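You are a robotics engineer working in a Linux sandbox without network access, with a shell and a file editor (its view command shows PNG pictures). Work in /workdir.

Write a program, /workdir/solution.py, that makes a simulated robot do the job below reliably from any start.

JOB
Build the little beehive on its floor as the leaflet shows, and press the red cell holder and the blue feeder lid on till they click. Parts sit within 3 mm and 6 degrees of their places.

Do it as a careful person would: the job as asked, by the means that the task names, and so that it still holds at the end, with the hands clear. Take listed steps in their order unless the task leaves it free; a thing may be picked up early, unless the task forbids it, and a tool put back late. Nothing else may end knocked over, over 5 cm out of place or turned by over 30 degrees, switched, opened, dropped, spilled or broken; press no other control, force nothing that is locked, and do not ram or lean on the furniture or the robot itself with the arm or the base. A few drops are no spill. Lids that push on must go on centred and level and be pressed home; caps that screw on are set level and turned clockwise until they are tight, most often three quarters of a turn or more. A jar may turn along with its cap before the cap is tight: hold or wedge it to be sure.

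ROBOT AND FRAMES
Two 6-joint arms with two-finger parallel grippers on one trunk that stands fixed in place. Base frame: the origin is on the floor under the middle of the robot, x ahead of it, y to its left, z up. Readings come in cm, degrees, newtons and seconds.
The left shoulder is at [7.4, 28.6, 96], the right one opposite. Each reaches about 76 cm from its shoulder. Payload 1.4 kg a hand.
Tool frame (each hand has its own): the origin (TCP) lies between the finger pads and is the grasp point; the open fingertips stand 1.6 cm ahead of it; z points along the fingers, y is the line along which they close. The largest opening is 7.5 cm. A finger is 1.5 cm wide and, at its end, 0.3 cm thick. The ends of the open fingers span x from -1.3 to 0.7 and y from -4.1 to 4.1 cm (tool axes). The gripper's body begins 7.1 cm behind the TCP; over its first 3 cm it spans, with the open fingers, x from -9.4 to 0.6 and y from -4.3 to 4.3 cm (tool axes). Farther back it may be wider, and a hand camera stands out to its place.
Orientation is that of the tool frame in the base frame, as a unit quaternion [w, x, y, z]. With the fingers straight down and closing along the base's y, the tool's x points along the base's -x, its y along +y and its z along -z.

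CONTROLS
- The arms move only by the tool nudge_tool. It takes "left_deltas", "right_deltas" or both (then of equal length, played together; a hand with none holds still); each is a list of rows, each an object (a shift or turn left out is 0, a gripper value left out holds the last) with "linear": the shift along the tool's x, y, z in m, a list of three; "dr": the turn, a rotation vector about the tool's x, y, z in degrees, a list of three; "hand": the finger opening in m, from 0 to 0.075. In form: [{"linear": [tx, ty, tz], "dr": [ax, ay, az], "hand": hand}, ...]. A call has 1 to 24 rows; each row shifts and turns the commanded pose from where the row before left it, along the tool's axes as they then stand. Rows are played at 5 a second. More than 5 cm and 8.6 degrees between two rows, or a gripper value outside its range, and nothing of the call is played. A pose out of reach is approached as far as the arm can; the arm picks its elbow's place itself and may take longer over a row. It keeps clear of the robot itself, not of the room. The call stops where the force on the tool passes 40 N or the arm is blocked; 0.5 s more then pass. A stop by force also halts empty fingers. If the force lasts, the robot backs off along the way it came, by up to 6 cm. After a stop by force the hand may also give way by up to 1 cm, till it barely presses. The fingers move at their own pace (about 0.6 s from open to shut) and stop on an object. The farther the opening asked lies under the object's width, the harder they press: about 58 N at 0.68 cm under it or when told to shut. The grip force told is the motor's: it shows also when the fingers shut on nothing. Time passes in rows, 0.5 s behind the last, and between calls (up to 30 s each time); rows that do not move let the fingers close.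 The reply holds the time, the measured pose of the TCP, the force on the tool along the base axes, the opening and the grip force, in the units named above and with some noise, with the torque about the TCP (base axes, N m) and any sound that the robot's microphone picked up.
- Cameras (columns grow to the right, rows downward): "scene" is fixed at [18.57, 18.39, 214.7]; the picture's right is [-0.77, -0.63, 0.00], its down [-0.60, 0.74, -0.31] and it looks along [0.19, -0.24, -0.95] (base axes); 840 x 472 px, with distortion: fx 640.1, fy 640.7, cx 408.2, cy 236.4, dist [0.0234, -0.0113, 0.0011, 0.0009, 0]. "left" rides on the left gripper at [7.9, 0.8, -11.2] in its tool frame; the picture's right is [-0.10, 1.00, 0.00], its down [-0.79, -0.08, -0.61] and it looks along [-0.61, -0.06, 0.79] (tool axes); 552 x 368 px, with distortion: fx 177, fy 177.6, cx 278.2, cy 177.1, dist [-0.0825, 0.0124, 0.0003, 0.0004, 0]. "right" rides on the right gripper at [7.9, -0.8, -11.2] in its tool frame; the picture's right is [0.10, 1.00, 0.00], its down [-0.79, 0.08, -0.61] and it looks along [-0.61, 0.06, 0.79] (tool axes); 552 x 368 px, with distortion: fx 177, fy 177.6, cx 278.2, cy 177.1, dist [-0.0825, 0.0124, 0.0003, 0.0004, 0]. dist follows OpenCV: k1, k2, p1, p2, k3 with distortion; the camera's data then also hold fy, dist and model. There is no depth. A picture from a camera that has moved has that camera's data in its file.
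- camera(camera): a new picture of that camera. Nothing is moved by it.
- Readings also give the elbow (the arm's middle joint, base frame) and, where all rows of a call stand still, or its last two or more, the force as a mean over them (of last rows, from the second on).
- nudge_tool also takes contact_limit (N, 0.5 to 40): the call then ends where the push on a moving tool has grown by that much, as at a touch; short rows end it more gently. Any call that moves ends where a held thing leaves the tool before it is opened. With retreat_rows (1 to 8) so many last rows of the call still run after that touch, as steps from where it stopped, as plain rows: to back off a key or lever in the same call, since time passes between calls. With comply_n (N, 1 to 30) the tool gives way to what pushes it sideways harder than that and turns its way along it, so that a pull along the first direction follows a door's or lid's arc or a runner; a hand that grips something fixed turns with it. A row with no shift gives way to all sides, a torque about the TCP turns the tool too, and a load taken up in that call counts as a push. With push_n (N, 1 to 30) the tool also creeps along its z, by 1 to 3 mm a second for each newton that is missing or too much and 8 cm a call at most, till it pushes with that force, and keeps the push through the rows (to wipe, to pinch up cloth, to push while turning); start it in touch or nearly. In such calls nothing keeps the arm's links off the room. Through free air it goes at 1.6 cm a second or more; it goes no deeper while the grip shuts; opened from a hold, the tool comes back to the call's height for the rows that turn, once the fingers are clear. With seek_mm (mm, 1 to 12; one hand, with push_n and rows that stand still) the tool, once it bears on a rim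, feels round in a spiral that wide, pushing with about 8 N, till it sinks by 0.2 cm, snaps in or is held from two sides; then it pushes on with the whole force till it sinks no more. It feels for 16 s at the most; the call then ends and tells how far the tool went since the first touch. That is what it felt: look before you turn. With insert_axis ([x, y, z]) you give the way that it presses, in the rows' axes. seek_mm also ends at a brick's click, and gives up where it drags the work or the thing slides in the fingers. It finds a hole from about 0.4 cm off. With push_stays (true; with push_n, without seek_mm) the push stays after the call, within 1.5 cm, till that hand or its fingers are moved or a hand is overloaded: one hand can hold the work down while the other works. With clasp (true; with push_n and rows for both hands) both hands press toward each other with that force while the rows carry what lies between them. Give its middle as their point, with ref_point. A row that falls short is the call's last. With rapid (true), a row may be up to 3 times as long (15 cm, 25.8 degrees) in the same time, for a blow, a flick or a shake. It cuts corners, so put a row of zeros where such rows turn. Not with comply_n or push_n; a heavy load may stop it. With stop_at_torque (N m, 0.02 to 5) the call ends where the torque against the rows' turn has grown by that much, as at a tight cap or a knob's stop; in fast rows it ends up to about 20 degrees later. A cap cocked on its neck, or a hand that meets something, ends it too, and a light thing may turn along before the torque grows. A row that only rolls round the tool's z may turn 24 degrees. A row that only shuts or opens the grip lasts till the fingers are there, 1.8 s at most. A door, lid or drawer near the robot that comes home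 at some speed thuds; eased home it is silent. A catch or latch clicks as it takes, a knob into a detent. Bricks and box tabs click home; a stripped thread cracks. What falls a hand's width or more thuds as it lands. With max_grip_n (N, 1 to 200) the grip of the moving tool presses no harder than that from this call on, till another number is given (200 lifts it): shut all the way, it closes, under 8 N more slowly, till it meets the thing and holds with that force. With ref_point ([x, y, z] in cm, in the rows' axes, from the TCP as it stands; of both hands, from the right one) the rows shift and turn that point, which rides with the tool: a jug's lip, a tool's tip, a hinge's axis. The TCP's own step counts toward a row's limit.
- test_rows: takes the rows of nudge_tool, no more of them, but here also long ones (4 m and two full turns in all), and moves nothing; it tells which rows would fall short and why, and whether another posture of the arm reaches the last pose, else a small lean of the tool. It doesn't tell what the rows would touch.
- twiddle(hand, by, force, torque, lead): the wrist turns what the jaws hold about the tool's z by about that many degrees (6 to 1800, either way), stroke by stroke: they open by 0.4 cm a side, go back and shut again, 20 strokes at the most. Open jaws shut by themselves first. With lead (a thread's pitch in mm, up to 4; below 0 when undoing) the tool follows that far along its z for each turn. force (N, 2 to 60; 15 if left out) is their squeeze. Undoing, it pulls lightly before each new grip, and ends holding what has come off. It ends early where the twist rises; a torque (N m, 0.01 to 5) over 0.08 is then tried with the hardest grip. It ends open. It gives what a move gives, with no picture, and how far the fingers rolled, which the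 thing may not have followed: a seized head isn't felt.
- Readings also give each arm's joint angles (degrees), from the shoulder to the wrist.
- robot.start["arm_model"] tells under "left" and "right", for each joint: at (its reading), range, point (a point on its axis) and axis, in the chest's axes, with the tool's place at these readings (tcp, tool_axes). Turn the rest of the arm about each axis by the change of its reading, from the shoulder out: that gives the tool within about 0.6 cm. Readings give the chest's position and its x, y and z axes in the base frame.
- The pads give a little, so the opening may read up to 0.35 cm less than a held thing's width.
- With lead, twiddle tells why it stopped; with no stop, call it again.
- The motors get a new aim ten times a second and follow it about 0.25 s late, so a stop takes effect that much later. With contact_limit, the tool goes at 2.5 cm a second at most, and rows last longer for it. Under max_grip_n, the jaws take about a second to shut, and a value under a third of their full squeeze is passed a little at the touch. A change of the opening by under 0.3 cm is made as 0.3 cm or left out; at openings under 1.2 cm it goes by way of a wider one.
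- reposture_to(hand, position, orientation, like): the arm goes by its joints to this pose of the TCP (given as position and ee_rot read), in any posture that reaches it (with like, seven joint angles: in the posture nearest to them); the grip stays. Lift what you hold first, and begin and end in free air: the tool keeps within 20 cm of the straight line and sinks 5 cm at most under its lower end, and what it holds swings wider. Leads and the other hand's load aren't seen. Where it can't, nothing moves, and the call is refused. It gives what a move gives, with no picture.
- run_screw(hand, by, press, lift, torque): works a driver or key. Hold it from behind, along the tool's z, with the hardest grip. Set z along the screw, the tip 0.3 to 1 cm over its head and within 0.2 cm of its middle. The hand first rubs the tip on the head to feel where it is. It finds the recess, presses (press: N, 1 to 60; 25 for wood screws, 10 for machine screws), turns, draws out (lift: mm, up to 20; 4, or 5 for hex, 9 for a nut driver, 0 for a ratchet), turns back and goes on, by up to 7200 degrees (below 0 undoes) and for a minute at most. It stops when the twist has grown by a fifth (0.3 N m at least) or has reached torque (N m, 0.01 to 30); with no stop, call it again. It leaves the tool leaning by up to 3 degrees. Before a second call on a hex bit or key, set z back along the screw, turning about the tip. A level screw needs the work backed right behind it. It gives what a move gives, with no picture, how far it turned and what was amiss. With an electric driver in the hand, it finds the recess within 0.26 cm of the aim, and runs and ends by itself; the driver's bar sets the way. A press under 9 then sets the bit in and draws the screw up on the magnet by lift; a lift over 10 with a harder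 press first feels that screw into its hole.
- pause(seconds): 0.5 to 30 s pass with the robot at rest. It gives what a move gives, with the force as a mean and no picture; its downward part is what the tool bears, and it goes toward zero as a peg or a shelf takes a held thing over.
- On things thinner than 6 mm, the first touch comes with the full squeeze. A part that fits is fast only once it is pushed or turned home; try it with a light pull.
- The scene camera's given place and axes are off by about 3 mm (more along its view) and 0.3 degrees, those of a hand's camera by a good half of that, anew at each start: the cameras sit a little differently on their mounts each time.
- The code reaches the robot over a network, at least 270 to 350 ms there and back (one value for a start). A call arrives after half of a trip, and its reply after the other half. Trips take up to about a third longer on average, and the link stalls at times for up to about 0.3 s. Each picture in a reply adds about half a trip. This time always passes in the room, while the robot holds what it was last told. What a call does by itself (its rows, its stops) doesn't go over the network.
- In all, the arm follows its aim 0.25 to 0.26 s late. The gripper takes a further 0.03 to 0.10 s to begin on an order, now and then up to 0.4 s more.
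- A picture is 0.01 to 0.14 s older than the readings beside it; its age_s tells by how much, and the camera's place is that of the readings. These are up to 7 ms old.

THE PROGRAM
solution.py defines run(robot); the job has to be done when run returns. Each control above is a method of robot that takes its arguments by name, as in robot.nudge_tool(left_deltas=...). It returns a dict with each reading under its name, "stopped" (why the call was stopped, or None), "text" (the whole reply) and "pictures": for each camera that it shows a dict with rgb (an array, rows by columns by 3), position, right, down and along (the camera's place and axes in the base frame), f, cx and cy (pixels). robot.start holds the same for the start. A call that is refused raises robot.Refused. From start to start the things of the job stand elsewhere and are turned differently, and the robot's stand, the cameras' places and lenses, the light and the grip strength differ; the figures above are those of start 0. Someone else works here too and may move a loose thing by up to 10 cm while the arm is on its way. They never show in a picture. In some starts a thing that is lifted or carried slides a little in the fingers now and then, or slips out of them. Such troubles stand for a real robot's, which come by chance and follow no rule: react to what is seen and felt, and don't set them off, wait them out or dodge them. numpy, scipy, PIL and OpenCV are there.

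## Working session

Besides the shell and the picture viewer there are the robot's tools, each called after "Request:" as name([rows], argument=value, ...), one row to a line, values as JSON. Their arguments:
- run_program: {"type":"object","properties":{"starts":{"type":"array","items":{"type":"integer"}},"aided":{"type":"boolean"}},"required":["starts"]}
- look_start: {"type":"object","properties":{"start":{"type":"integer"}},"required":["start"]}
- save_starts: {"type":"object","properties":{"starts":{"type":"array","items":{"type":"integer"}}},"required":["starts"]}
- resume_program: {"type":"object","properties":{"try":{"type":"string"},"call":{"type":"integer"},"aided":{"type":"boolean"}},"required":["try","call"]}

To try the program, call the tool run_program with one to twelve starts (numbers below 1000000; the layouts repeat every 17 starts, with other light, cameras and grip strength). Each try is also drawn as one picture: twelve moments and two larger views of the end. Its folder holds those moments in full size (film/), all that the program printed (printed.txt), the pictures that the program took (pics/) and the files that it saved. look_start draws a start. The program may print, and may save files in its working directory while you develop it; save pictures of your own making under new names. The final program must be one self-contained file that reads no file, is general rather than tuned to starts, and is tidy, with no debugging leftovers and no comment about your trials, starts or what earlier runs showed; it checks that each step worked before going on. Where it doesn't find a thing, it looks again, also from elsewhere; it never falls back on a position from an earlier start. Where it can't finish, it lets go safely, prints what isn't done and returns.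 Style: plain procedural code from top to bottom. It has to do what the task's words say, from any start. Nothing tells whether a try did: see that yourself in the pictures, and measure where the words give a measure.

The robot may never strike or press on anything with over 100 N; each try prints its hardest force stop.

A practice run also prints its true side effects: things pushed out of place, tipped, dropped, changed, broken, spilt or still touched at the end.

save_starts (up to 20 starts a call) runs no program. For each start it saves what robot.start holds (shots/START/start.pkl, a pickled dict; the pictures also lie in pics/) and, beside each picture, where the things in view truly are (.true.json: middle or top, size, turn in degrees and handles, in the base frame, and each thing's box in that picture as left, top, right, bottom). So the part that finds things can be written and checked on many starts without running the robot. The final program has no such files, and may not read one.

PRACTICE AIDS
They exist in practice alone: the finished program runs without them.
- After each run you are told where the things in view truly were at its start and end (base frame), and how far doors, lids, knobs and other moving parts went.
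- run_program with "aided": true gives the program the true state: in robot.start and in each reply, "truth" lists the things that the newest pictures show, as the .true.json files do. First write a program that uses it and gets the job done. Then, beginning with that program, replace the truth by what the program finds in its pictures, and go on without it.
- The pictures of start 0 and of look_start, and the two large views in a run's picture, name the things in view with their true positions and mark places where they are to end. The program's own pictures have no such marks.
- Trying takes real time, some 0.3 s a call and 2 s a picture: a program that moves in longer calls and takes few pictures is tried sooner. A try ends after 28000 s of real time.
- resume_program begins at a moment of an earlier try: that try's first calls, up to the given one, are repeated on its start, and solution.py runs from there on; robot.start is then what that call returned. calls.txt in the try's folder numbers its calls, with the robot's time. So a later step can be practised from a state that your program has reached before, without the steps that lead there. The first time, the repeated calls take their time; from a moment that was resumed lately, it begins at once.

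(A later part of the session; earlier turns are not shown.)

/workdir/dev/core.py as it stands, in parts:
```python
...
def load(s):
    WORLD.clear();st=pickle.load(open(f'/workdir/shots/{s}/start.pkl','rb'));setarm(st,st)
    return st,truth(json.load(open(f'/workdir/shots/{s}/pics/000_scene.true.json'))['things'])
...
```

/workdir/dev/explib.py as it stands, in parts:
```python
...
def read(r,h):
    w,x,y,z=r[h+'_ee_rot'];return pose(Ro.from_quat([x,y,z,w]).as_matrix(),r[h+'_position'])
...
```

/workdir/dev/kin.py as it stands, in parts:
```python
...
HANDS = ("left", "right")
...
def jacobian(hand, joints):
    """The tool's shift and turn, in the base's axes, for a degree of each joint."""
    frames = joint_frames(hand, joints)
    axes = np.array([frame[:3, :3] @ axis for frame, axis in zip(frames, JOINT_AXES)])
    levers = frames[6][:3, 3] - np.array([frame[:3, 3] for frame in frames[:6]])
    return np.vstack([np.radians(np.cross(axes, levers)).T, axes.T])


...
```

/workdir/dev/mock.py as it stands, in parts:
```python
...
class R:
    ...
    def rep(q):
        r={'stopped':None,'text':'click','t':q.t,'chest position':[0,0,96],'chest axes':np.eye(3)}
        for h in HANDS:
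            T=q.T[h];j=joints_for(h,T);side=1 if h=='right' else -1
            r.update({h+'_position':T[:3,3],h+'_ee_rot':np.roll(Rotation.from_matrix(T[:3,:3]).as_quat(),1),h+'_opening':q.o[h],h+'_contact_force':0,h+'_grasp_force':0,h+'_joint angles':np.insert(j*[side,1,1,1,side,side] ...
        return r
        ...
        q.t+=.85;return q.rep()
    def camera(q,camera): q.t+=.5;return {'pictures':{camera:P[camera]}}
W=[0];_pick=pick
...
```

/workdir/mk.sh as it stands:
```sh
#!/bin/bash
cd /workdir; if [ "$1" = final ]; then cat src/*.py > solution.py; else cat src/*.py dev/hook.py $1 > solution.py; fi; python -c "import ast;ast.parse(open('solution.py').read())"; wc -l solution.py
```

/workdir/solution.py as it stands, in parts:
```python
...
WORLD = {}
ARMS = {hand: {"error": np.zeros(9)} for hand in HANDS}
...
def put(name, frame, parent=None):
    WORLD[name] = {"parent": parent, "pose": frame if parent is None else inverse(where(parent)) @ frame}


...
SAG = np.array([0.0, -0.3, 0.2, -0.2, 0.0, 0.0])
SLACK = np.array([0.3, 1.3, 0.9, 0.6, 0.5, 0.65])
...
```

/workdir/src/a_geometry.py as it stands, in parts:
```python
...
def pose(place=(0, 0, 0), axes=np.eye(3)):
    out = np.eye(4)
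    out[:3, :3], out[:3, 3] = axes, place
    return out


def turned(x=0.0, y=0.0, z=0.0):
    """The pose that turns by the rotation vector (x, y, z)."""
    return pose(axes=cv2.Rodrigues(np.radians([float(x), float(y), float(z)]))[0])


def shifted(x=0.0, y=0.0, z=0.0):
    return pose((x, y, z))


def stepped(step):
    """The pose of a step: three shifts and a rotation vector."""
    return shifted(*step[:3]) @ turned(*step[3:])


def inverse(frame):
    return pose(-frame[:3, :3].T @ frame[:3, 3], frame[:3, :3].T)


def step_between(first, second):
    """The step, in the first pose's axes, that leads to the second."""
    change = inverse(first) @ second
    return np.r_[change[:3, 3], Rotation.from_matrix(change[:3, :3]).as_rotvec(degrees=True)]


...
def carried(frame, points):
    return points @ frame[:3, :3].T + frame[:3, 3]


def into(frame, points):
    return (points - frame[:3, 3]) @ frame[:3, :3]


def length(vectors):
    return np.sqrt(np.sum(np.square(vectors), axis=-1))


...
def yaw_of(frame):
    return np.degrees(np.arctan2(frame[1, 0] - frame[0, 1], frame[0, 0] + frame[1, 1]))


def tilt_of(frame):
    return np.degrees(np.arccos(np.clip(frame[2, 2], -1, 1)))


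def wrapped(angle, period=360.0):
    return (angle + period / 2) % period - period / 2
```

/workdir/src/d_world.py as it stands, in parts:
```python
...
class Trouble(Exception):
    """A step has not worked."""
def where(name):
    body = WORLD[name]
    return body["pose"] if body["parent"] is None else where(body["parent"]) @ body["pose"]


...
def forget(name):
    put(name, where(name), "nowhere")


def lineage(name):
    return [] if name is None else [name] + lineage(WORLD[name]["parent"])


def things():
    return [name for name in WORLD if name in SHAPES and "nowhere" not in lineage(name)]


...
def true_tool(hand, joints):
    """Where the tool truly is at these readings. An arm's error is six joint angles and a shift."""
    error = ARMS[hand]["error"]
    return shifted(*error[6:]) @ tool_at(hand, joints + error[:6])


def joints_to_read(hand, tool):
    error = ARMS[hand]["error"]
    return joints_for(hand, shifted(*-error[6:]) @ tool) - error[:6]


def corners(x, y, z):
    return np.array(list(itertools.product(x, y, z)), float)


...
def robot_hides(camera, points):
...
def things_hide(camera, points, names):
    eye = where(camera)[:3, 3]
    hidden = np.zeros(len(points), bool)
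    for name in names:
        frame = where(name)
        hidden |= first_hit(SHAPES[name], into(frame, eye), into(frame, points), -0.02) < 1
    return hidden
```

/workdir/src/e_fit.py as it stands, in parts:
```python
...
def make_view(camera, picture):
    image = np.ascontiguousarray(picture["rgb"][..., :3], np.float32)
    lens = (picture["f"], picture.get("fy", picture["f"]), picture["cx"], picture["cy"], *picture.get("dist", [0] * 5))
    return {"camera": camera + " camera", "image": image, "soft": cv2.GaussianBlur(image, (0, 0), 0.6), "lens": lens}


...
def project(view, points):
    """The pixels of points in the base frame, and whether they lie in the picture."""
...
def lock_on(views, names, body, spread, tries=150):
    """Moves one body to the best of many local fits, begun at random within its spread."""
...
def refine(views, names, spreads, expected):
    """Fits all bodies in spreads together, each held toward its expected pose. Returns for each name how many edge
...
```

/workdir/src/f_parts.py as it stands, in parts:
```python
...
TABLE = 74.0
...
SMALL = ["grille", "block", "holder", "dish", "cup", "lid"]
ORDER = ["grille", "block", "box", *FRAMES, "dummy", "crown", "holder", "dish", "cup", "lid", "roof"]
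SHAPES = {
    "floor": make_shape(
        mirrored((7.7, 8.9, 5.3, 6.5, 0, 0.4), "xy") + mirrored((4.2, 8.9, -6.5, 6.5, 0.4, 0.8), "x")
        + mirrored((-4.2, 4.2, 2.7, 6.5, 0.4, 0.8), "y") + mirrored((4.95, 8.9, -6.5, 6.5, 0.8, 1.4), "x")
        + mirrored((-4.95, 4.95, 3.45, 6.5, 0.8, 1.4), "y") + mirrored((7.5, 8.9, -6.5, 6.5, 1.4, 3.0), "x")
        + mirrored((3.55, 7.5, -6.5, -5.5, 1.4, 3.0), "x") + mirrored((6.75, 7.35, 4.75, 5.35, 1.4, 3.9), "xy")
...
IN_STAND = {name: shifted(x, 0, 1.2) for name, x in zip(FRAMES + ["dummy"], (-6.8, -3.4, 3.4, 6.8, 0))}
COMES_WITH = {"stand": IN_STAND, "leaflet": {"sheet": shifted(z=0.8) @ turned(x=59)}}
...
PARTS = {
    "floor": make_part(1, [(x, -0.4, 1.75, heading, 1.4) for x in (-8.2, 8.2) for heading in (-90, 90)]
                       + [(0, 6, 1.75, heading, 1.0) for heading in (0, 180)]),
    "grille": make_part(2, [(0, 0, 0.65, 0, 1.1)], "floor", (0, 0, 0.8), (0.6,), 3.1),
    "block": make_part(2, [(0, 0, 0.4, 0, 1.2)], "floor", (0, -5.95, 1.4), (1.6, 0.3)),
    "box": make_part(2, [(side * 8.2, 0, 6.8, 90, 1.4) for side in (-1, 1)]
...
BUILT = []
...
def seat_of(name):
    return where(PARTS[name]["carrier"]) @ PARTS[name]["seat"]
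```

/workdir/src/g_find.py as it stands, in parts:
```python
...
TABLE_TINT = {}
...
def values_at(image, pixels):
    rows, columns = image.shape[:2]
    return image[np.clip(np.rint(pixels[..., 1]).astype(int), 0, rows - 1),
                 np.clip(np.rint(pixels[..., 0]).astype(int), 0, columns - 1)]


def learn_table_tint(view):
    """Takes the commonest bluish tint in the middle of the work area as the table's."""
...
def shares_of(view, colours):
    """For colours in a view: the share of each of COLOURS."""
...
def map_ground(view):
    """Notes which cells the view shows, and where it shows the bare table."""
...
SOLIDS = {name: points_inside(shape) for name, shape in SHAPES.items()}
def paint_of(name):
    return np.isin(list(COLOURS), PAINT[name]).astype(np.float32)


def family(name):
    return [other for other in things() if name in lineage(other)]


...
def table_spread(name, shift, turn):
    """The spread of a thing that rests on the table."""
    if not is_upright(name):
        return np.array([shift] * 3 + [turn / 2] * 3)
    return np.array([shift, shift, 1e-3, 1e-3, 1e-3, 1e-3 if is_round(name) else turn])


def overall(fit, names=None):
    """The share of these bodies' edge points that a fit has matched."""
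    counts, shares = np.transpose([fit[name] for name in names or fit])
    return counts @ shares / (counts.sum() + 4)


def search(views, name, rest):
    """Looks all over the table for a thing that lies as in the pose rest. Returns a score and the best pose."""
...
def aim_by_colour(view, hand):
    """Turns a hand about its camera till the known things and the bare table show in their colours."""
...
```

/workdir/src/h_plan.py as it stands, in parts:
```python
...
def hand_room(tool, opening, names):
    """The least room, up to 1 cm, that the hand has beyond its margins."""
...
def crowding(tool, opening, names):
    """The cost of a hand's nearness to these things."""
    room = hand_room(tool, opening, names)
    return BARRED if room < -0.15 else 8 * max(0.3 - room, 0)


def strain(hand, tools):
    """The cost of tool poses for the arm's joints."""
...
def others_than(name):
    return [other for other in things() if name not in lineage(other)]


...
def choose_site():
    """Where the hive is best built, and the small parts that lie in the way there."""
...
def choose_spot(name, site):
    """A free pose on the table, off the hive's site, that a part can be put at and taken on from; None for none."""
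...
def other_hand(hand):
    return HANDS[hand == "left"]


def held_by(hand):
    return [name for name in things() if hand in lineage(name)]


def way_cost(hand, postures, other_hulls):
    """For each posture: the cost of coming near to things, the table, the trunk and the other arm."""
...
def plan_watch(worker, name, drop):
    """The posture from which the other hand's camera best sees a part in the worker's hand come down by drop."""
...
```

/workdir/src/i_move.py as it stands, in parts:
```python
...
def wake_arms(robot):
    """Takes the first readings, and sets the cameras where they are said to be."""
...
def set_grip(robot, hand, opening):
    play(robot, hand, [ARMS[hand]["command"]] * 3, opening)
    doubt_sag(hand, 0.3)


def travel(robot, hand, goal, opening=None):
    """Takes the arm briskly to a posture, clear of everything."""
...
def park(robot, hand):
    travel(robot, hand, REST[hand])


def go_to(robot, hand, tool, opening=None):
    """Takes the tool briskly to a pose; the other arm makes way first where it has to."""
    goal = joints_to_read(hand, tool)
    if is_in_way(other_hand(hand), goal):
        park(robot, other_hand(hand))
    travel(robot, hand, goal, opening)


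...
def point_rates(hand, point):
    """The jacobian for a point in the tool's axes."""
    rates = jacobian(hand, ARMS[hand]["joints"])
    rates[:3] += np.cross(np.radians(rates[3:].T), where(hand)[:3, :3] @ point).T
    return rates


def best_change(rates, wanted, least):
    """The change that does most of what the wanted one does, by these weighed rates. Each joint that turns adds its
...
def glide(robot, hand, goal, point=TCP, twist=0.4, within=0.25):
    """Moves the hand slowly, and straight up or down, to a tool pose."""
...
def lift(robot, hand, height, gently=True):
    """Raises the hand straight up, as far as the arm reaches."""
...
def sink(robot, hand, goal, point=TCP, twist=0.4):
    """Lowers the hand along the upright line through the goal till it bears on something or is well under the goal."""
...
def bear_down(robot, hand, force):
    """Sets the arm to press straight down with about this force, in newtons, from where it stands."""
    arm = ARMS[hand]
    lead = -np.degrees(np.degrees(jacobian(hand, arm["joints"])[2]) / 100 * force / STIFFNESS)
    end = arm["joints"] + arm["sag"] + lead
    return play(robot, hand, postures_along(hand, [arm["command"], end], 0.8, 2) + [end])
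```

```bash
cd /workdir; cat > src/j_look.py <<'EOF'


# ------------------------------------------------------------------------------------------------------------ looking

ERROR_SPREAD = np.array([0.5, 0.7, 0.7, 1.5, 1.5, 1.5, 0.3, 0.3, 0.3])
HAND_SPREAD = np.array([0.5, 0.5, 0.5, 1.2, 1.2, 1.2])
SURVEY = [(15, -32, 110, 78, 0, 0), (-22, -10, 92, 80, 0, 0), (-25, 22, 55, 84, 0, 0), (10, 10, 70, 82, 0, 0)]
SURE = {"leaflet": 0.2, "roof": 0.42, "crown": 0.3, "floor": 0.22, "stand": 0.3, "box": 0.35,
        "grille": 0.45, "dish": 0.42, "lid": 0.45, "block": 0.4, "holder": 0.45, "cup": 0.45,
        **dict.fromkeys(IN_STAND, 0.3)}
PLAIN, DOUBTFUL = 0.62, 0.42        # of the evidence that a thing is where it is believed to be


def take_views(robot, cameras):
    return [make_view(camera, robot.camera(camera=camera)["pictures"][camera]) for camera in cameras]


def learn_error(hand):
    """Makes the arm's error explain where the hand has been seen to be."""
    arm, seen = ARMS[hand], where(hand)
    for _ in range(2):
        tool = true_tool(hand, arm["joints"])
        miss = (step_between(tool, seen).reshape(2, 3) @ tool[:3, :3].T).ravel()
        rates = np.c_[jacobian(hand, arm["joints"] + arm["error"][:6]), np.eye(6)[:, :3]] * ERROR_SPREAD
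        arm["error"] = arm["error"] + ERROR_SPREAD * np.linalg.lstsq(rates, miss, rcond=None)[0]
    arm["seen_at"] = arm["joints"]


def fit_views(views, spreads, boldness=1):
    """Fits the hands, the things on the table and, within these spreads, the things that are in doubt."""
    hands = sorted((hand for hand in HANDS if any(hand in view["camera"] for view in views)), key=held_by)
    names, doubts = others_than("leaflet"), {}
    spreads = {name: spread * boldness for name, spread in spreads.items()}
    for hand in hands:
        arm = ARMS[hand]
        moved = 99 if arm["seen_at"] is None else np.abs(arm["joints"] - arm["seen_at"]).max()
        doubts[hand] = HAND_SPREAD * min((0.2 + moved / 30) * boldness, 1)
        for name in set(spreads) & set(held_by(hand)):
            lock_on([view for view in views if hand in view["camera"]], family(name), name, spreads[name])
        for share in (1, 0.3) if moved > 15 else (1,):
            lock_on(views, names, hand, doubts[hand] * share)
    for name in spreads:
        if lineage(name)[-1] not in HANDS:
            lock_on(views, family(name), name, spreads[name])
    free = {name: table_spread(name, 0.15, 0.7) for name in names if WORLD[name]["parent"] is None}
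    free.update({view["camera"]: np.full(6, 0.2) for view in views if "scene" in view["camera"]}, **doubts)
    free.update(spreads)
    fit = refine(views, names, free, {name: WORLD[name]["pose"] for name in free})
    for hand in hands:
        learn_error(hand)
    return fit


def colour_seen(views, name):
    """How many of the points inside a thing the views should show, and in what share of them its colour shows."""
    points, matches = carried(where(name), SOLIDS[name]), []
    for view in views:
        pixels, inside = project(view, points)
        hiding = [other for other in things() if other != name]
        inside &= ~robot_hides(view["camera"], points) & ~things_hide(view["camera"], points, hiding)
        matches += list(shares_of(view, values_at(view["soft"], pixels[inside])) @ paint_of(name))
    return len(matches), np.sum(matches) / max(1, len(matches))


def evidence(views, fit, name):
    """How well edges and colours bear out a thing's pose, from 0 to 1. What hardly shows isn't doubted."""
    counts, shares = np.transpose([fit[member] for member in family(name)])
    count, colour = colour_seen(views, name)
    return min((counts @ shares + 10) / (counts.sum() + 14), 0.25 + (1.5 * count * colour + 6) / (count + 12))


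def look(robot, cameras, spreads):
    """Takes pictures and fits them, with wider spreads where needed. Makes sure that the things in doubt are there."""
    views, before, fits = take_views(robot, cameras), (dict(WORLD), dict(ARMS)), []
    for boldness in (1, 2.5, 5):
        for state, start in zip((WORLD, ARMS), before):
            state.update({name: dict(entry) for name, entry in start.items()})
        fit = fit_views(views, spreads, boldness)
        scores = {name: evidence(views, fit, name) for name in spreads}
        fits.append((sum(scores.values()) - 0.02 * boldness, scores, dict(WORLD), dict(ARMS)))
        if min(scores.values()) > PLAIN:
            break
    _, scores, world, arms = max(fits, key=lambda entry: entry[0])
    WORLD.update(world)
    for hand in HANDS:
        ARMS[hand] = before[1][hand]
        ARMS[hand].update(arms[hand])
    if min(scores.values()) < DOUBTFUL:
        raise Trouble(f"the {min(scores, key=scores.get)} isn't where it was expected")


def find(views, name):
    """Searches the views for a thing on the table, and keeps it where it fits best if that is well enough."""
    score, frame = search(views, name, shifted(z=TABLE))
    put(name, frame, None if score > SURE[name] else "nowhere")
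    return score


def find_bearings(views):
    """From the first views: the table, the large things, and how the cameras sit on the hands and the hands point."""
    for view in views:
        learn_table_tint(view)
    map_ground(views[0])
    for name in SURE:
        put(name, np.eye(4), "nowhere")
    for name, members in COMES_WITH.items():
        for member, place in members.items():
            put(member, place, name)
    for name in missing_things():
        if name not in SMALL:
            find(views[:1], name)
    for hand, view in zip(HANDS, views[1:]):
        camera = view["camera"]
        refine([view], [hand], {camera: np.array([0.15, 0.15, 0.2, 0.17, 0.17, 0.17])}, {camera: WORLD[camera]["pose"]})
        aim_by_colour(view, hand)


def missing_things():
    return [name for name in SURE if WORLD[name]["parent"] == "nowhere"]


def survey(robot, wanted, least=1):
    """Checks what is on the table and searches for what is missing, from at least so many postures and till the
    wanted things are found."""
    for count, posture in enumerate(SURVEY, 1):
        for hand in HANDS:
            mirror = [1 if hand == "left" else -1, 1, 1, 1, 1, 1]
            travel(robot, hand, np.array(posture, float) * mirror, None if held_by(hand) else 7.5)
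        views = take_views(robot, ["scene", *HANDS])
        if not TABLE_TINT:
            find_bearings(views)
        fit = fit_views(views, {name: slip_spread(name, 2) for hand in HANDS for name in held_by(hand)})
        for name in [name for name in fit if WORLD[name]["parent"] is None and evidence(views, fit, name) < DOUBTFUL]:
            forget(name)
        for view in views:
            map_ground(view)
        for name in missing_things():
            find(views, name)
        if count >= least and set(wanted) <= set(things()):
            return


def slip_spread(name, scale):
    """The spread of a held part, in its own axes: it can shift and turn between the pads, and little across them."""
    across = np.abs(WORLD[name]["pose"][1, :3])
    spread = np.r_[0.25 - 0.19 * across, 0.8 + 1.7 * across] * scale
    spread[5] *= 1e-3 if PARTS[name]["round"] else 1
    return spread


def seat_spread(name, scale):
    return np.array([0.15, 0.15, 0.15, 1.5, 1.5, 1e-3 if PARTS[name]["round"] else 1.5]) * scale


def rest_spreads(name, scale):
    """The spreads of a thing at rest, and of what it stands on the table with."""
    base = lineage(name)[-1]
    if base == name:
        return {name: table_spread(name, 0.5 * scale, 4 * scale)}
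    return {base: table_spread(base, 0.3 * scale, 2 * scale), name: seat_spread(name, scale)}
EOF
cat > src/k_job.py <<'EOF'


# ---------------------------------------------------------------------------------------------------- picking, placing

HOVER = 4.5         # above a grasp
POISE = 0.45        # above a rim


def pick(robot, name, goal):
    """Takes a part up, in a grasp that also suits the goal."""
    plan = plan_grasp(name, goal)
    if not plan:
        raise Trouble(f"no hand can take the {name}")
    hand, grasp, sunk = plan["hand"], plan["grasp"], WORLD[name]["parent"] is not None
    go_to(robot, hand, shifted(z=HOVER) @ where(name) @ grasp, plan["opening"])
    for height, scale in ((2.2, 1), (0, 0.3)):
        look(robot, [hand], rest_spreads(name, scale))
        glide(robot, hand, shifted(z=height) @ where(name) @ grasp, twist=0.7)
    off = step_between(where(name) @ grasp, where(hand)) * (1, 0, 1, 0, 1, 0)
    set_grip(robot, hand, 0)
    if abs(ARMS[hand]["opening"] - plan["width"] + 0.1) > 0.5:
        set_grip(robot, hand, plan["opening"])
        raise Trouble(f"the fingers missed the {name}")
    put(name, where(hand) @ inverse(grasp @ stepped(off)), hand)
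    ARMS[hand]["width"] = plan["width"]
    lift(robot, hand, max(3.5, sunk * (PARTS[name]["lift"] + 1.5)), gently=sunk)
    look(robot, [hand], {name: slip_spread(name, 1)})


def holder_of(name):
    return WORLD[name]["parent"] if WORLD[name]["parent"] in HANDS else None


def nearest_turn(name, goal):
    """The goal, turned so that the part, which looks the same then, has the least turning left to do."""
    turn = yaw_of(inverse(goal) @ where(name))
    return goal @ turned(z=turn - wrapped(turn, 1e-3 if PARTS[name]["round"] else 360 / len(PARTS[name]["turns"])))


def tool_for(name, frame):
    """The pose of the tool that brings the part it holds to this pose."""
    return frame @ inverse(WORLD[name]["pose"])


def miss_of(name, frame, goal):
    """How far a part at this pose is from the goal: sideways and upward, each at the worst of its ends."""
    reach, key = SHAPES[name]["high"] * (1, 1, 0), PARTS[name]["key"]
    ends = key + corners((-1, 1), (-1, 1), (0,)) * reach * (0.7 if PARTS[name]["round"] else 1)
    off = into(nearest_turn(name, goal), carried(frame, ends)) - ends
    return length(off.mean(axis=0)[:2] if PARTS[name]["round"] else off[:, :2]).max(), off[:, 2].max()


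def carry_over(robot, name, goal):
    """Carries a held part to above the goal, turned as suits the arm best. Returns how far above."""
    part, hand = PARTS[name], holder_of(name)
    tools, height = tool_for(name, goal @ part["turns"]), max(part["lift"], 1.5) + 2
    costs = strain(hand, tools) + strain(hand, shifted(z=height) @ tools) / 2
    costs += [crowding(tool, ARMS[hand]["width"] + 0.6, others_than(name)) for tool in tools]
    go_to(robot, hand, shifted(z=height) @ tools[costs.argmin()])
    return height


def let_go(robot, name, carrier):
    """Opens the hand as far as there is room, and lifts it off the part."""
    hand = holder_of(name)
    put(name, where(name), carrier)
    width = ARMS[hand]["width"]
    gap = next((gap for gap in (2.2, 1.4, 1.0) if hand_room(where(hand), width + gap, others_than(name)) > 0.1), 0.6)
    set_grip(robot, hand, width + gap)
    lift(robot, hand, HOVER)


def set_down(robot, name, spot):
    """Takes a part to a pose on the table."""
    if spot is None:
        raise Trouble(f"there is no room for the {name}")
    if not holder_of(name):
        pick(robot, name, spot)
    hand = holder_of(name)
    carry_over(robot, name, spot)
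    look(robot, [hand], {name: slip_spread(name, 1)})
    goal = tool_for(name, nearest_turn(name, spot))
    glide(robot, hand, shifted(z=0.5) @ goal, twist=1.0, within=0.5)
    sink(robot, hand, shifted(z=-0.3) @ goal, twist=1.0)
    let_go(robot, name, None)
    put(name, shifted(*where(name)[:2, 3], TABLE) @ turned(z=yaw_of(where(name))))
    look(robot, [hand], rest_spreads(name, 0.6))


# ----------------------------------------------------------------------------------------------------------- building

def watch(robot, name, scale=0.4):
    """Looks with both hands' cameras at a held part and at what it is to go on."""
    carrier = PARTS[name]["carrier"]
    spreads = {name: slip_spread(name, scale), "floor": table_spread("floor", 0.3 * scale, 2 * scale)}
    if carrier != "floor":
        spreads[carrier] = seat_spread(carrier, 0.3) * (1, 1, 0.1, 0.1, 0.1, 0.5)
    look(robot, HANDS, spreads)


def key_point(name):
    return carried(WORLD[name]["pose"], PARTS[name]["key"])


def twist_of(name):
    return 3.0 if PARTS[name]["round"] else 2.5 / SHAPES[name]["high"][:2].max()


def over_seat(name, height, offset=(0, 0)):
    """The tool's pose with the held part so far off its seat."""
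    return tool_for(name, shifted(*offset, height) @ nearest_turn(name, seat_of(name)))


def shoulder_turn(name, drop):
    """The change of the shoulder alone that lowers a held part by drop. No other move is as steady."""
    return -drop / point_rates(holder_of(name), key_point(name))[2, 1] * SHOULDER


def height_of(name):
    """How far a part is above its seat."""
    return (carried(where(name), PARTS[name]["key"]) - carried(seat_of(name), PARTS[name]["key"]))[2]


def miss_at_rim(name, rim, offset):
    """How far aside a held part would pass the rim if the shoulder lowered it."""
    hand = holder_of(name)
    tool = true_tool(hand, ARMS[hand]["joints"] + shoulder_turn(name, height_of(name) - rim))
    return miss_of(name, tool @ WORLD[name]["pose"], shifted(*offset) @ seat_of(name))[0]


def poise(robot, name, rim, offset):
    """Brings a held part to just above a rim, where the shoulder alone will take it in."""
    hand = holder_of(name)
    for _ in range(5):
        if miss_at_rim(name, rim, offset) < 0.065 and height_of(name) < rim + POISE + 0.35:
            return
        rates = point_rates(hand, key_point(name))
        rates[:2] -= np.outer(rates[:2, 1] / rates[2, 1], rates[2])
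        rates /= np.array([0.03, 0.03, 0.16, 0.7, 0.7, twist_of(name)])[:, None]
        wanted = joints_to_read(hand, over_seat(name, rim, offset)) + shoulder_turn(name, -POISE) - ARMS[hand]["joints"]
        change = best_change(rates, wanted, 0)
        if not change.any():
            return
        creep(robot, hand, change, run_up=True)


def pass_rim(robot, name, rim):
    """Lines a held part up over a rim and lowers it past; where it catches, it tries again a little aside."""
    hand, part = holder_of(name), PARTS[name]
    for attempt in range(6):
        offset = 0.05 * max(attempt - 1, 0) ** 0.7 * np.array([np.cos(2.4 * attempt), np.sin(2.4 * attempt)])
        if attempt or height_of(name) > rim + POISE + 0.5:
            glide(robot, hand, over_seat(name, rim + POISE + 0.25), key_point(name), twist_of(name), 0.35)
            watch(robot, name)
        for _ in range(4):
            poise(robot, name, rim, offset)
            watch(robot, name)
            if miss_at_rim(name, rim, offset) < 0.09:
                break
        creep(robot, hand, shoulder_turn(name, height_of(name) - rim + 0.5), free=False)
        watch(robot, name)
        aside, above = miss_of(name, where(name), seat_of(name))
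        if above < rim - 0.12 or part["clicks"] and aside < 0.15:
            return
    raise Trouble(f"the {name} won't go in")


def press_home(robot, name):
    """Presses a held part down, harder and harder, till it clicks. Returns whether it did."""
    for force in (8, 14, 20, 26, 31, 35):
        if "click" not in HEARD:
            bear_down(robot, holder_of(name), force)
    bear_down(robot, holder_of(name), 0)
    return "click" in HEARD


def build_in(robot, name):
    """Takes a part to its seat in the hive, and makes sure that it sits there."""
    part = PARTS[name]
    if not holder_of(name):
        if not plan_grasp(name, seat_of(name)):
            set_down(robot, name, choose_spot(name, where("floor")))
        pick(robot, name, seat_of(name))
    hand = holder_of(name)
    height = carry_over(robot, name, seat_of(name))
    travel(robot, other_hand(hand), plan_watch(hand, name, height), 7.5)
    watch(robot, name, 1)
    if part["lift"] > part["rims"][0] + 3:
        for height in (part["lift"] + 0.8, (part["lift"] + part["rims"][0]) / 2 + 1):
            glide(robot, hand, over_seat(name, height), WORLD[name]["pose"][:3, 3], twist_of(name))
            watch(robot, name)
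    HEARD.clear()
    for rim in part["rims"]:
        pass_rim(robot, name, rim)
    sink(robot, hand, over_seat(name, 0), key_point(name), twist_of(name))
    home = not part["clicks"] or press_home(robot, name)
    let_go(robot, name, part["carrier"])
    look(robot, HANDS, rest_spreads(name, 1))
    aside, above = miss_of(name, where(name), seat_of(name))
    if not home or aside > 0.35 or above > 0.3:
        raise Trouble(f"the {name} doesn't sit right")
    seat = nearest_turn(name, seat_of(name))
    put(name, seat @ stepped(step_between(seat, where(name)) * (1, 1, 0, 0, 0, 1)), part["carrier"])
    BUILT.append(name)


def prepare_site(robot):
    """Puts the floor where both arms can work on it, after setting aside the small parts that lie there."""
    site, in_way = choose_site()
    for name in in_way:
        set_down(robot, name, choose_spot(name, site))
    if not np.allclose(site, where("floor"), atol=0.3):
        set_down(robot, "floor", site)


def back_off(robot):
    """Raises the hands clear of everything, with what they hold."""
    for hand in HANDS:
        bear_down(robot, hand, 0)
        for step in range(4):
            if way_cost(hand, [ARMS[hand]["joints"]], [])[0] > 6:
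                lift(robot, hand, 3.5, gently=step == 0)


def run(robot):
    wake_arms(robot)
    survey(robot, list(SURE), 2)
    prepared, troubled, setbacks = False, False, []
    while len(BUILT) < len(ORDER):
        name = ORDER[len(BUILT)]
        try:
            if troubled or not {"floor", name} <= set(things()):
                back_off(robot)
                survey(robot, ["floor", name])
            for lost in {"floor", name} - set(things()):
                raise Trouble(f"the {lost} can't be found")
            for held in set(held_by("left") + held_by("right")) - {name}:
                set_down(robot, held, choose_spot(held, where("floor")))
            if not prepared:
                prepare_site(robot)
            prepared, troubled = True, False
            build_in(robot, name)
        except (Trouble, robot.Refused) as trouble:
            troubled = True
            setbacks.append(name)
            print("Setback:", trouble)
            if setbacks.count(name) > 5:
                print("Not done:", ", ".join(ORDER[len(BUILT):]))
                break
    for hand in HANDS:
        park(robot, hand)
EOF
cat > dev/hook.py <<'EOF'


# ---- development hooks
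import pickle, time, copy, traceback
np.set_printoptions(precision=2, suppress=True, linewidth=200)
LOG = []; DEV = {'truth': {}, 'call': 0, 'pics': [], 't': 0, 'cpu': time.process_time(), 'max': 4, 'n': 0}
_TN={'hive floor':'floor','floor grille':'grille','entrance block':'block','brood box':'box','dummy board':'dummy','crown board':'crown','feeder dish':'dish','feeder cup':'cup','hive roof':'roof','queen cell holder':'holder','feeder lid':'lid','frame stand':'stand'}
_txt = open('trace.txt', 'w')
def say(*a):
    print(f"[{DEV['call']} {DEV['t']:.0f}s]", *a, file=_txt, flush=True)
_STD = ('t:', 'left_', 'right_', 'chest ', 'left joints', 'right joints')
class Spy:
    def __init__(s, r): s.r = r; s.start = r.start; s.Refused = r.Refused
    def __getattr__(s, k):
        def f(**kw):
            DEV['call'] += 1
            try: r = getattr(s.r, k)(**kw)
            except s.Refused as e: say('REFUSED', k, e); raise
            if r.get('truth'): DEV['truth'] = r['truth']
            if k == 'camera':
                c = kw['camera']; DEV['pics'].append((DEV['call'], c, {a: b for a, b in r['pictures'][c].items() if a != 'rgb'}))
            elif k == 'test_rows':
                if 'short' in r['text'] and any('short' in a for a in r): say('TEST', r['text'][:400])
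            else:
                DEV['t'] = r.get('t', DEV['t']); DEV['reply'] = r
                LOG.append(('call', DEV['call'], k, {a: b for a, b in r.items() if a not in ('text', 'pictures', 'truth')}, {h: ARMS[h]['command'] for h in HANDS}))
                if r['stopped']: say('STOPPED', k, r['stopped'])
                for l in r['text'].split('\n'):
                    if l.strip() and not l.startswith(_STD): say('TEXT', l[:300])
            return r
        return f
def _state(): return copy.deepcopy((WORLD, ARMS))
def _wrap(name, after):
    f = globals()[name]
    def g(*a, **k):
        r = f(*a, **k); after(r, *a, **k); return r
    globals()[name] = g
_fit_views = fit_views
def fit_views(views, spreads, bold=1):
    s0 = _state(); t = time.process_time(); fit = _fit_views(views, spreads, bold); t = time.process_time() - t
    LOG.append(('look', DEV['call'], DEV['pics'][-len(views):], s0, _state(), spreads, fit, DEV['truth'], bold))
    out = f'look{"" if bold == 1 else " BOLD" + str(bold)} {t:.1f}s all {overall(fit):.2f}'
    for h in HANDS:
        d = step_between(s0[0][h]['pose'], where(h))
        if np.abs(d).max() > 1e-6: out += f' {h[0]}:{length(d[:3]):.2f},{length(d[3:]):.1f}'
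    for n in spreads:
        d = step_between(s0[0][n]['pose'], WORLD[n]['pose']); c = colour_seen(views, n)
        out += f' | {n} n{fit[n][0]} s{fit[n][1]:.2f} c{c[1]:.2f} e{evidence(views, fit, n):.2f} d{length(d[:3]):.2f},{length(d[3:]):.1f}'
        if n in PARTS and PARTS[n]['carrier'] in things() and n not in BUILT:
            e = step_between(nearest_turn(n, seat_of(n)) @ shifted(*PARTS[n]['key']), where(n) @ shifted(*PARTS[n]['key']))
            if length(e[:2]) < 3: out += f' MISS {e}'
    say(out); return fit
_creep = creep
def creep(robot, hand, change, free=True, run_up=False):
    b = copy.deepcopy(ARMS[hand]); r = _creep(robot, hand, change, free, run_up); c = ARMS[hand]
    LOG.append(('creep', DEV['call'], hand, change, b, copy.deepcopy(c), free, run_up))
    J = jacobian(hand, b['joints'])[:3]
    say('   creep', hand[0], 'RU' * run_up, 'ask', J @ change, 'got', J @ (c['joints'] - b['joints']), 'dq', change, 'err', c['joints'] - b['joints'] - change); return r
_wrap('find', lambda r, v, n: say('find', n, len(v), f'{r:.2f}', where(n)[:3, 3], f'{yaw_of(where(n)):.0f}'))
_wrap('plan_grasp', lambda r, n, g, *a, **k: say('plan', n, r and (r['hand'], f"{r['cost']:.1f} pitch {180 - tilt_of(r['grasp']):.0f} open {r['opening']}")))
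_wrap('choose_site', lambda r: say('site', r[0][:3, 3], yaw_of(r[0]), r[1]))
_wrap('travel', lambda r, ro, h, g, *a, **k: say('travel', h, np.round(g), 'err', ARMS[h]['joints'] - g))
_wrap('set_grip', lambda r, ro, h, o, *a, **k: say('grip', h, o, ARMS[h]['opening'], DEV['reply'][h + '_grasp_force']))
_wrap('bear_down', lambda r, ro, h, f: say('bear', f, r[h + '_contact_force'], where(h)[:3, 3]))
_wrap('poise', lambda r, ro, n, rim, o: say(f'poised {n} miss {miss_at_rim(n, rim, o):.3f} h {height_of(n) - rim:.2f}'))
_wrap('stay_put', lambda r, ro, h, re: say('RESYNC', h))
def _done(tag):
    def f(r, ro, n=None, *a, **k):
        say(f'=== {tag} {n} {r}')
        if tag == 'build_in': pickle.dump(LOG, open('log.pkl', 'wb'))
    return f
for _n in ('pick', 'pass_rim', 'press_home', 'set_down', 'build_in'): _wrap(_n, _done(_n))
class _Abort(Exception): pass
def _trouble(self, *a):
    Exception.__init__(self, *a); say('TROUBLE', *a); DEV['n'] += 1
Trouble.__init__ = _trouble
_back_off = back_off
def back_off(robot):
    if DEV['n'] > DEV['max']: raise _Abort()
    _back_off(robot)
_run = run
def run(robot):
    try: _run(Spy(robot))
    except _Abort: print('aborted')
    except Exception: say(traceback.format_exc()); print(traceback.format_exc()[-600:])
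    pickle.dump(LOG, open('log.pkl', 'wb')); print('built', len(BUILT), 'cpu', round(time.process_time() - DEV['cpu']))
EOF
python - <<'EOF'
s=open('/workdir/dev/mock.py').read()
s=s.replace("    def camera(q","    def test_rows(q,**k):\n        assert all(len(v)<=24 for v in k.values());return {'text':''}\n    def reposture_to(q,**k): return q.rep()\n    def camera(q")
s=s.replace("'text':'click'","'text':'t: click'")
a=s.index('W=[0]')
s=s[:a]+'''W=[0];_pg=plan_grasp
def plan_grasp(n,g):
    p=_pg(n,g)
    if p: W[0]=p['width']
    return p
_sv=survey
def survey(r,n,l=1):
    global fit_views
    SURVEY[:]=[(15,-25,110,75,0,0)];_sv(r,n);print(missing_things());f=fit_views
    def fit_views(v,sp,b=1):
        a=_state();fit=f(v,sp);WORLD.update(a[0]);[ARMS[h].update(a[1][h]) for h in HANDS];return fit
    globals()['evidence']=lambda *a:1
ORDER[:]=['grille','box','frame 1','crown','holder'];DEV['max']=1
SLACK*=0.01;SAG*=0
_run(Spy(R()));print(DEV['call'],DEV['t'])
'''
open('/workdir/dev/mock.py','w').write(s)
s=open('/workdir/dev/core.py').read()
s=s.replace("WORLD.clear();st=","WORLD.clear();put('nowhere',np.eye(4));st=")
open('/workdir/dev/core.py','w').write(s)
EOF
./mk.sh; export OMP_NUM_THREADS=1 OPENBLAS_NUM_THREADS=1; time python dev/mock.py 4 2>&1 | tail -20; grep -v creep /tmp/trace.txt | cut -c1-200 | tail -60
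```

```text
1824 solution.py
['roof']
Setback: no hand can take the floor
[]
Setback: no hand can take the frame 1
Traceback (most recent call last):
  File "/workdir/dev/mock.py", line 41, in <module>
    _run(Spy(R()));print(DEV['call'],DEV['t'])
    ~~~~^^^^^^^^^^
  File "solution.py", line 1720, in run
  File "solution.py", line 1817, in back_off
_Abort
[159 283s] look 0.4s all 0.23 r:0.10,1.5 | floor n917 s0.22 c0.32 e1.00 d0.19,1.8
[159 283s] === set_down floor None
[159 283s] plan grille ('left', '3.4 pitch 45 open 3.5')
[159 283s] plan grille ('left', '3.4 pitch 45 open 3.5')
[161 289s] travel left [  2.  34. 115. -10.   1.   2.] err [-0.07 -0.   -0.03  0.03 -0.12  0.05]
[162 289s] look 0.3s all 0.35 l:0.52,1.0 | grille n173 s0.31 c0.14 e1.00 d0.76,5.3
[164 292s] look 0.3s all 0.37 l:0.39,1.4 | grille n155 s0.33 c0.12 e1.00 d0.03,0.2
[166 296s] grip left 0 1.1 0
[168 299s] look 0.3s all 0.39 l:0.88,2.3 | grille n110 s0.30 c0.09 e1.00 d0.15,1.3
[168 299s] === pick grille None
[170 305s] travel right [-15. -32. 110.  78.   0.   0.] err [ 0.02  0.08 -0.18  0.06  0.07 -0.02]
[172 310s] travel left [-39.  68.  47.  27.  15.  16.] err [-0.1  -0.07  0.12 -0.11 -0.03 -0.05]
[174 315s] travel right [ -6.  54.  57.  57. -39.  15.] err [-0.02  0.03 -0.06  0.05  0.05 -0.05]
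[176 315s] look 1.2s all 0.32 l:0.65,1.7 r:0.39,0.7 | grille n270 s0.30 c0.07 e1.00 d0.13,1.2 MISS [ 0.65  0.5   4.68 -1.03 -2.42 -1.16] | floor n1133 s0.27 c0.09 e1.00 d0.51,1.7
[180 320s] look 1.2s all 0.32 l:0.35,1.0 r:0.60,0.6 | grille n261 s0.32 c0.06 e1.00 d0.13,0.2 MISS [-0.32  0.35  1.55  0.02  0.96  0.1 ] | floor n1032 s0.26 c0.10 e1.00 d0.07,0.2
[185 335s] poised grille miss 0.127 h 0.44
[187 335s] look 1.1s all 0.31 l:0.82,1.4 r:0.33,0.5 | grille n247 s0.38 c0.06 e1.00 d0.12,0.2 MISS [-0.72 -0.4   0.62 -1.31 -0.36  0.24] | floor n991 s0.26 c0.08 e1.00 d0.10,0.4
[188 338s] poised grille miss 0.027 h 0.43
[190 338s] look 1.2s all 0.30 l:0.37,0.5 r:0.25,0.3 | grille n264 s0.31 c0.06 e1.00 d0.13,0.1 MISS [-0.33  0.26  1.42 -0.39  0.81 -0.26] | floor n989 s0.24 c0.11 e1.00 d0.10,0.0
[193 341s] look 1.1s all 0.32 l:0.44,1.4 r:0.43,1.2 | grille n116 s0.31 c0.06 e1.00 d0.14,0.1 MISS [ 0.03 -0.12 -0.24 -0.79 -1.45  1.18] | floor n1009 s0.29 c0.08 e1.00 d0.09,1.0
[193 341s] === pass_rim grille None
[195 346s] grip left 3.3000000000000003 3.3000000000000003 0
[199 351s] look 1.2s all 0.34 l:0.21,0.7 r:0.51,1.3 | floor n1360 s0.26 c0.08 e1.00 d0.07,0.2 | grille n96 s0.40 c0.09 e1.00 d0.08,0.6 MISS [ 0.   -0.05 -0.65 -0.12  0.02 -0.34]
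[199 351s] === build_in grille None
[199 351s] plan box ('right', '0.5 pitch 30 open 3.8')
[199 351s] plan box ('right', '0.5 pitch 30 open 3.8')
[202 359s] travel left [ 15. -32. 110.  78.   0.   0.] err [-0.01  0.23 -0.31  0.14 -0.15  0.1 ]
[204 364s] travel right [-7. 28. 97. 36. 22. 45.] err [-0.02  0.01 -0.06  0.01  0.05 -0.05]
[205 364s] look 0.4s all 0.27 r:0.33,1.5 | box n728 s0.32 c0.07 e1.00 d0.59,0.8
[207 367s] look 0.4s all 0.24 r:0.25,0.8 | box n726 s0.27 c0.10 e1.00 d0.03,0.1
[209 372s] grip right 0 1.4 0
[211 375s] look 0.4s all 0.25 r:0.49,0.8 | box n548 s0.30 c0.10 e1.00 d0.14,0.6
[211 375s] === pick box None
[214 382s] travel right [  9.  42.  70.  40. -12. -21.] err [-0.01  0.01  0.02  0.01  0.02  0.02]
[216 387s] travel left [-36.  37.  81.  20.  18.  17.] err [ 0.04  0.06 -0.14  0.08  0.01  0.03]
[218 387s] look 1.2s all 0.24 l:0.46,1.9 r:0.79,1.5 | box n948 s0.27 c0.05 e1.00 d0.23,0.7 MISS [-0.19  1.07  4.16  0.29  1.59  0.61] | floor n387 s0.21 c0.04 e1.00 d0.35,0.6
[221 391s] look 1.2s all 0.26 l:0.72,1.1 r:0.73,0.4 | box n1071 s0.27 c0.06 e1.00 d0.11,0.6 MISS [-0.33  0.5   1.2  -0.72  0.2  -1.03] | floor n200 s0.35 c0.01 e1.00 d0.05,0.7
[222 394s] poised box miss 0.063 h 0.47
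[224 394s] look 1.2s all 0.24 l:0.41,1.2 r:0.71,0.8 | box n1066 s0.27 c0.06 e1.00 d0.13,0.4 MISS [-0.17  0.71  1.6   0.7   0.27  0.15] | floor n239 s0.25 c0.03 e1.00 d0.05,0.4
[227 398s] look 1.1s all 0.26 l:0.39,1.0 r:0.42,1.2 | box n1022 s0.26 c0.06 e1.00 d0.11,0.5 MISS [ 0.21  0.65  0.34  1.3  -1.24  1.15] | floor n229 s0.30 c0.07 e1.00 d0.01,0.4
[227 398s] === pass_rim box None
[230 404s] grip right 3.6 3.6000000000000005 0
[234 409s] look 1.3s all 0.25 l:0.55,1.9 r:0.47,1.2 | floor n279 s0.21 c0.02 e1.00 d0.17,0.0 | box n1176 s0.27 c0.05 e1.00 d0.10,0.5 MISS [-0.12  0.02 -1.17  0.04  0.45 -0.52]
[234 409s] === build_in box None
[234 409s] plan frame 1 None
[234 409s] plan frame 1 ('right', '0.4 pitch 0 open 4.0')
[234 409s] plan frame 1 ('right', '0.4 pitch 0 open 4.0')
[236 414s] travel right [  2.  21. 103.  56.  -1.   3.] err [-0.02 -0.   -0.03  0.02  0.05  0.01]
[237 414s] look 0.5s all 0.25 r:0.38,1.2 | stand n304 s0.15 c0.61 e1.00 d0.36,0.8 | frame 1 n92 s0.35 c0.44 e1.00 d0.15,2.9
[239 417s] look 0.5s all 0.23 r:0.14,1.1 | stand n271 s0.20 c0.67 e1.00 d0.06,0.1 | frame 1 n134 s0.33 c0.52 e1.00 d0.01,0.2
[241 421s] grip right 0 1.6 0
[246 431s] look 0.5s all 0.28 r:0.23,1.4 | frame 1 n64 s0.42 c0.43 e1.00 d0.24,1.3
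[246 431s] === pick frame 1 None
[248 437s] travel right [ 48.  11. 105.  64.  -1. -44.] err [-0.01 -0.02  0.02  0.   -0.03  0.02]
[249 437s] look 0.4s all 0.29 r:0.52,1.2 | frame 1 n64 s0.41 c0.43 e1.00 d0.24,1.3
[255 452s] grip right 3.8000000000000003 3.8000000000000007 0
[258 457s] look 0.4s all 0.35 r:0.19,1.2 | frame 1 n194 s0.36 c0.51 e1.00 d0.26,2.8
[258 457s] === set_down frame 1 None
[258 457s] plan frame 1 None
[258 457s] TROUBLE no hand can take the frame 1
real	1m15.576s
user	1m13.072s
sys	0m2.278s
```

```bash
cd /workdir; export OMP_NUM_THREADS=1 OPENBLAS_NUM_THREADS=1; ls shots | tr '\n' ' '; (python dev/tp.py 0 1 2 3 4 5 6 7 8 > /tmp/a.txt &  python dev/tp.py 9 10 11 12 13 14 15 16 > /tmp/b.txt; wait); cat /tmp/a.txt /tmp/b.txt
```

```text
0 1 10 11 12 13 14 15 16 2 3 4 5 6 7 8 9 0 site 40,-8,0 5s grille->40,30 block->30,8 dish->34,-25 floor r0 gr:l1/15 bl:r0/8 bo:r1/30 fr:r3/8 fr:r1/8 fr:r1/15 fr:r0/22 du:r3/22 cr:r1/22 ho:r0/15 di:r1/0 cu:r0/15 li:l1/22 ro:l2/45 5s
1 site 42,-6,-90 3s grille->54,38 dish->57,2 holder->52,-38 floor r2 gr:l1/22 bl:r0/8 bo:r1/30 fr:r3/22 fr:r1/22 fr:r1/15 fr:r0/15 du:r2/15 cr:r2/45 ho:r0/8 di:l2/30 cu:r2/8 li:l1/22 ro:l2/45 4s
2 site 36,-6,-90 5s grille->50,12 block->47,25 dish->44,35 cup->27,-40 floor r3 gr:l0/15 bl:l0/8 bo:r0/8 fr:r3/15 fr:r1/15 fr:r1/8 fr:r0/8 du:r2/8 cr:l2/15 ho:r2/7 di:l1/15 cu:r3/7 li:l2/15 ro:l4/52 6s
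3 site 32,-4,0 5s grille->57,42 block->44,10 dish->60,12 holder->42,-20 floor r0 gr:l1/22 bl:l0/15 bo:r0/0 fr:r3/0 fr:r1/0 fr:r1/0 fr:r0/8 du:r3/8 cr:r1/30 ho:r0/8 di:l1/38 cu:l0/15 li:l1/0 ro:l1/30 5s
4 site 36,-12,-90 4s grille->52,32 block->50,-22 dish->30,25 holder->42,25 floor r1 gr:l1/22 bl:r0/0 bo:r0/8 fr:r3/8 fr:r0/8 fr:r0/8 fr:r0/8 du:r2/8 cr:r1/22 ho:l2/30 di:r1/38 cu:l0/22 li:l1/22 ro:l1/38 5s
5 site 32,-6,-90 3s grille->60,38 block->42,12 dish->27,35 holder->40,30 floor l0 gr:l1/22 bl:l0/0 bo:r0/0 fr:r4/0 fr:r1/0 fr:r1/0 fr:r0/0 du:r2/0 cr:r1/30 ho:l1/22 di:l1/15 cu:r1/38 li:l1/15 ro:l1/30 4s
6 site 34,-4,90 4s grille->50,-25 block->44,20 dish->50,38 floor r0 gr:r0/0 bl:l0/15 bo:r1/30 fr:r3/8 fr:r0/8 fr:r1/8 fr:r0/15 du:r3/15 cr:l1/8 ho:r0/8 di:l1/22 cu:r0/15 li:l1/23 ro:l1/30 5s
7 site 40,-10,-75 3s grille->30,-42 block->60,30 cup->32,-32 holder->37,-45 floor r0 gr:r0/15 bl:l0/22 bo:r1/30 fr:r3/15 fr:r0/15 fr:r1/15 fr:r0/15 du:r2/8 cr:r0/15 ho:r0/15 di:l1/38 cu:r3/8 li:l2/22 ro:l2/45 4s
8 site 44,-4,-90 3s grille->57,-22 block->34,18 dish->54,35 holder->47,-40 floor r3 gr:r2/22 bl:l0/8 bo:r2/45 fr:r4/30 fr:r1/22 fr:r1/22 fr:r0/22 du:r3/15 cr:l1/38 ho:r0/15 di:l1/22 cu:r0/22 li:l1/22 ro:X 4s
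9 site 36,-6,-75 4s grille->34,28 dish->54,38 floor r0 gr:l1/8 bl:X bo:r0/0 fr:r3/15 fr:r1/15 fr:r1/8 fr:r0/8 du:r2/8 cr:l4/0 ho:l6/45 di:l1/15 cu:r0/15 li:l0/15 ro:l1/30 5s
10 site 36,-4,-90 4s grille->42,32 block->52,-18 dish->57,40 floor r0 gr:l0/8 bl:X bo:r0/0 fr:r4/15 fr:r1/8 fr:r1/8 fr:r0/8 du:r2/8 cr:l1/15 ho:r0/8 di:l1/22 cu:r1/15 li:l1/0 ro:l2/30 5s
11 site 50,-14,-45 3s grille->57,25 block->37,-45 holder->60,-32 floor r1 gr:l1/45 bl:r1/15 bo:r2/45 fr:r3/22 fr:r1/22 fr:r1/22 fr:r0/30 du:r3/30 cr:r1/30 ho:r1/22 di:r1/15 cu:r3/38 li:l4/38 ro:X 4s
12 site 42,-6,-90 3s grille->52,32 block->37,30 dish->34,38 cup->44,30 holder->34,-40 floor r1 gr:l1/22 bl:l0/8 bo:r1/30 fr:r3/22 fr:r0/22 fr:r1/15 fr:r0/15 du:r2/15 cr:r1/38 ho:r0/8 di:l2/22 cu:l0/22 li:l1/22 ro:l1/38 3s
13 site 32,-8,105 6s grille->44,18 dish->44,28 floor r0 gr:l0/8 bl:l0/15 bo:r0/0 fr:r3/8 fr:r0/8 fr:r0/8 fr:r0/8 du:r2/8 cr:l1/22 ho:r1/22 di:l1/22 cu:r0/15 li:l2/23 ro:l1/30 7s
14 site 32,-4,-75 5s grille->44,35 block->44,8 dish->60,45 holder->42,-22 floor r0 gr:l0/8 bl:l0/8 bo:r0/0 fr:r4/8 fr:r1/0 fr:r1/0 fr:r0/0 du:r3/0 cr:l1/0 ho:r0/8 di:l1/30 cu:l1/38 li:l1/0 ro:l0/22 5s
15 site 46,-4,-90 3s grille->57,32 block->37,12 holder->40,38 floor r2 gr:l1/30 bl:l0/15 bo:r1/38 fr:r4/30 fr:r1/30 fr:r1/22 fr:r0/22 du:r3/22 cr:l1/38 ho:l3/30 di:r3/23 cu:r2/38 li:l1/22 ro:X 4s
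16 site 38,-6,90 2s grille->57,35 block->52,-20 dish->34,32 holder->32,-22 floor r1 gr:l1/22 bl:r1/7 bo:r1/38 fr:r3/8 fr:r0/8 fr:r0/15 fr:r0/15 du:r3/22 cr:l1/22 ho:l3/30 di:l2/30 cu:r5/30 li:l2/30 ro:l1/38 3s
```

```bash
cd /workdir; cat > dev/e8.py <<'EOF'
ORDER[:] = ['box', 'frame 1', 'crown', 'holder', 'dish', 'cup', 'lid', 'roof']; DEV['max'] = 2
_bi = build_in
def build_in(robot, name):
    try: _bi(robot, name)
    except Trouble as e:
        if "sit right" not in str(e): raise
        print(e); DEV['n'] -= 1; BUILT.append(name)
EOF
./mk.sh dev/e8.py
```

```text
1831 solution.py
```

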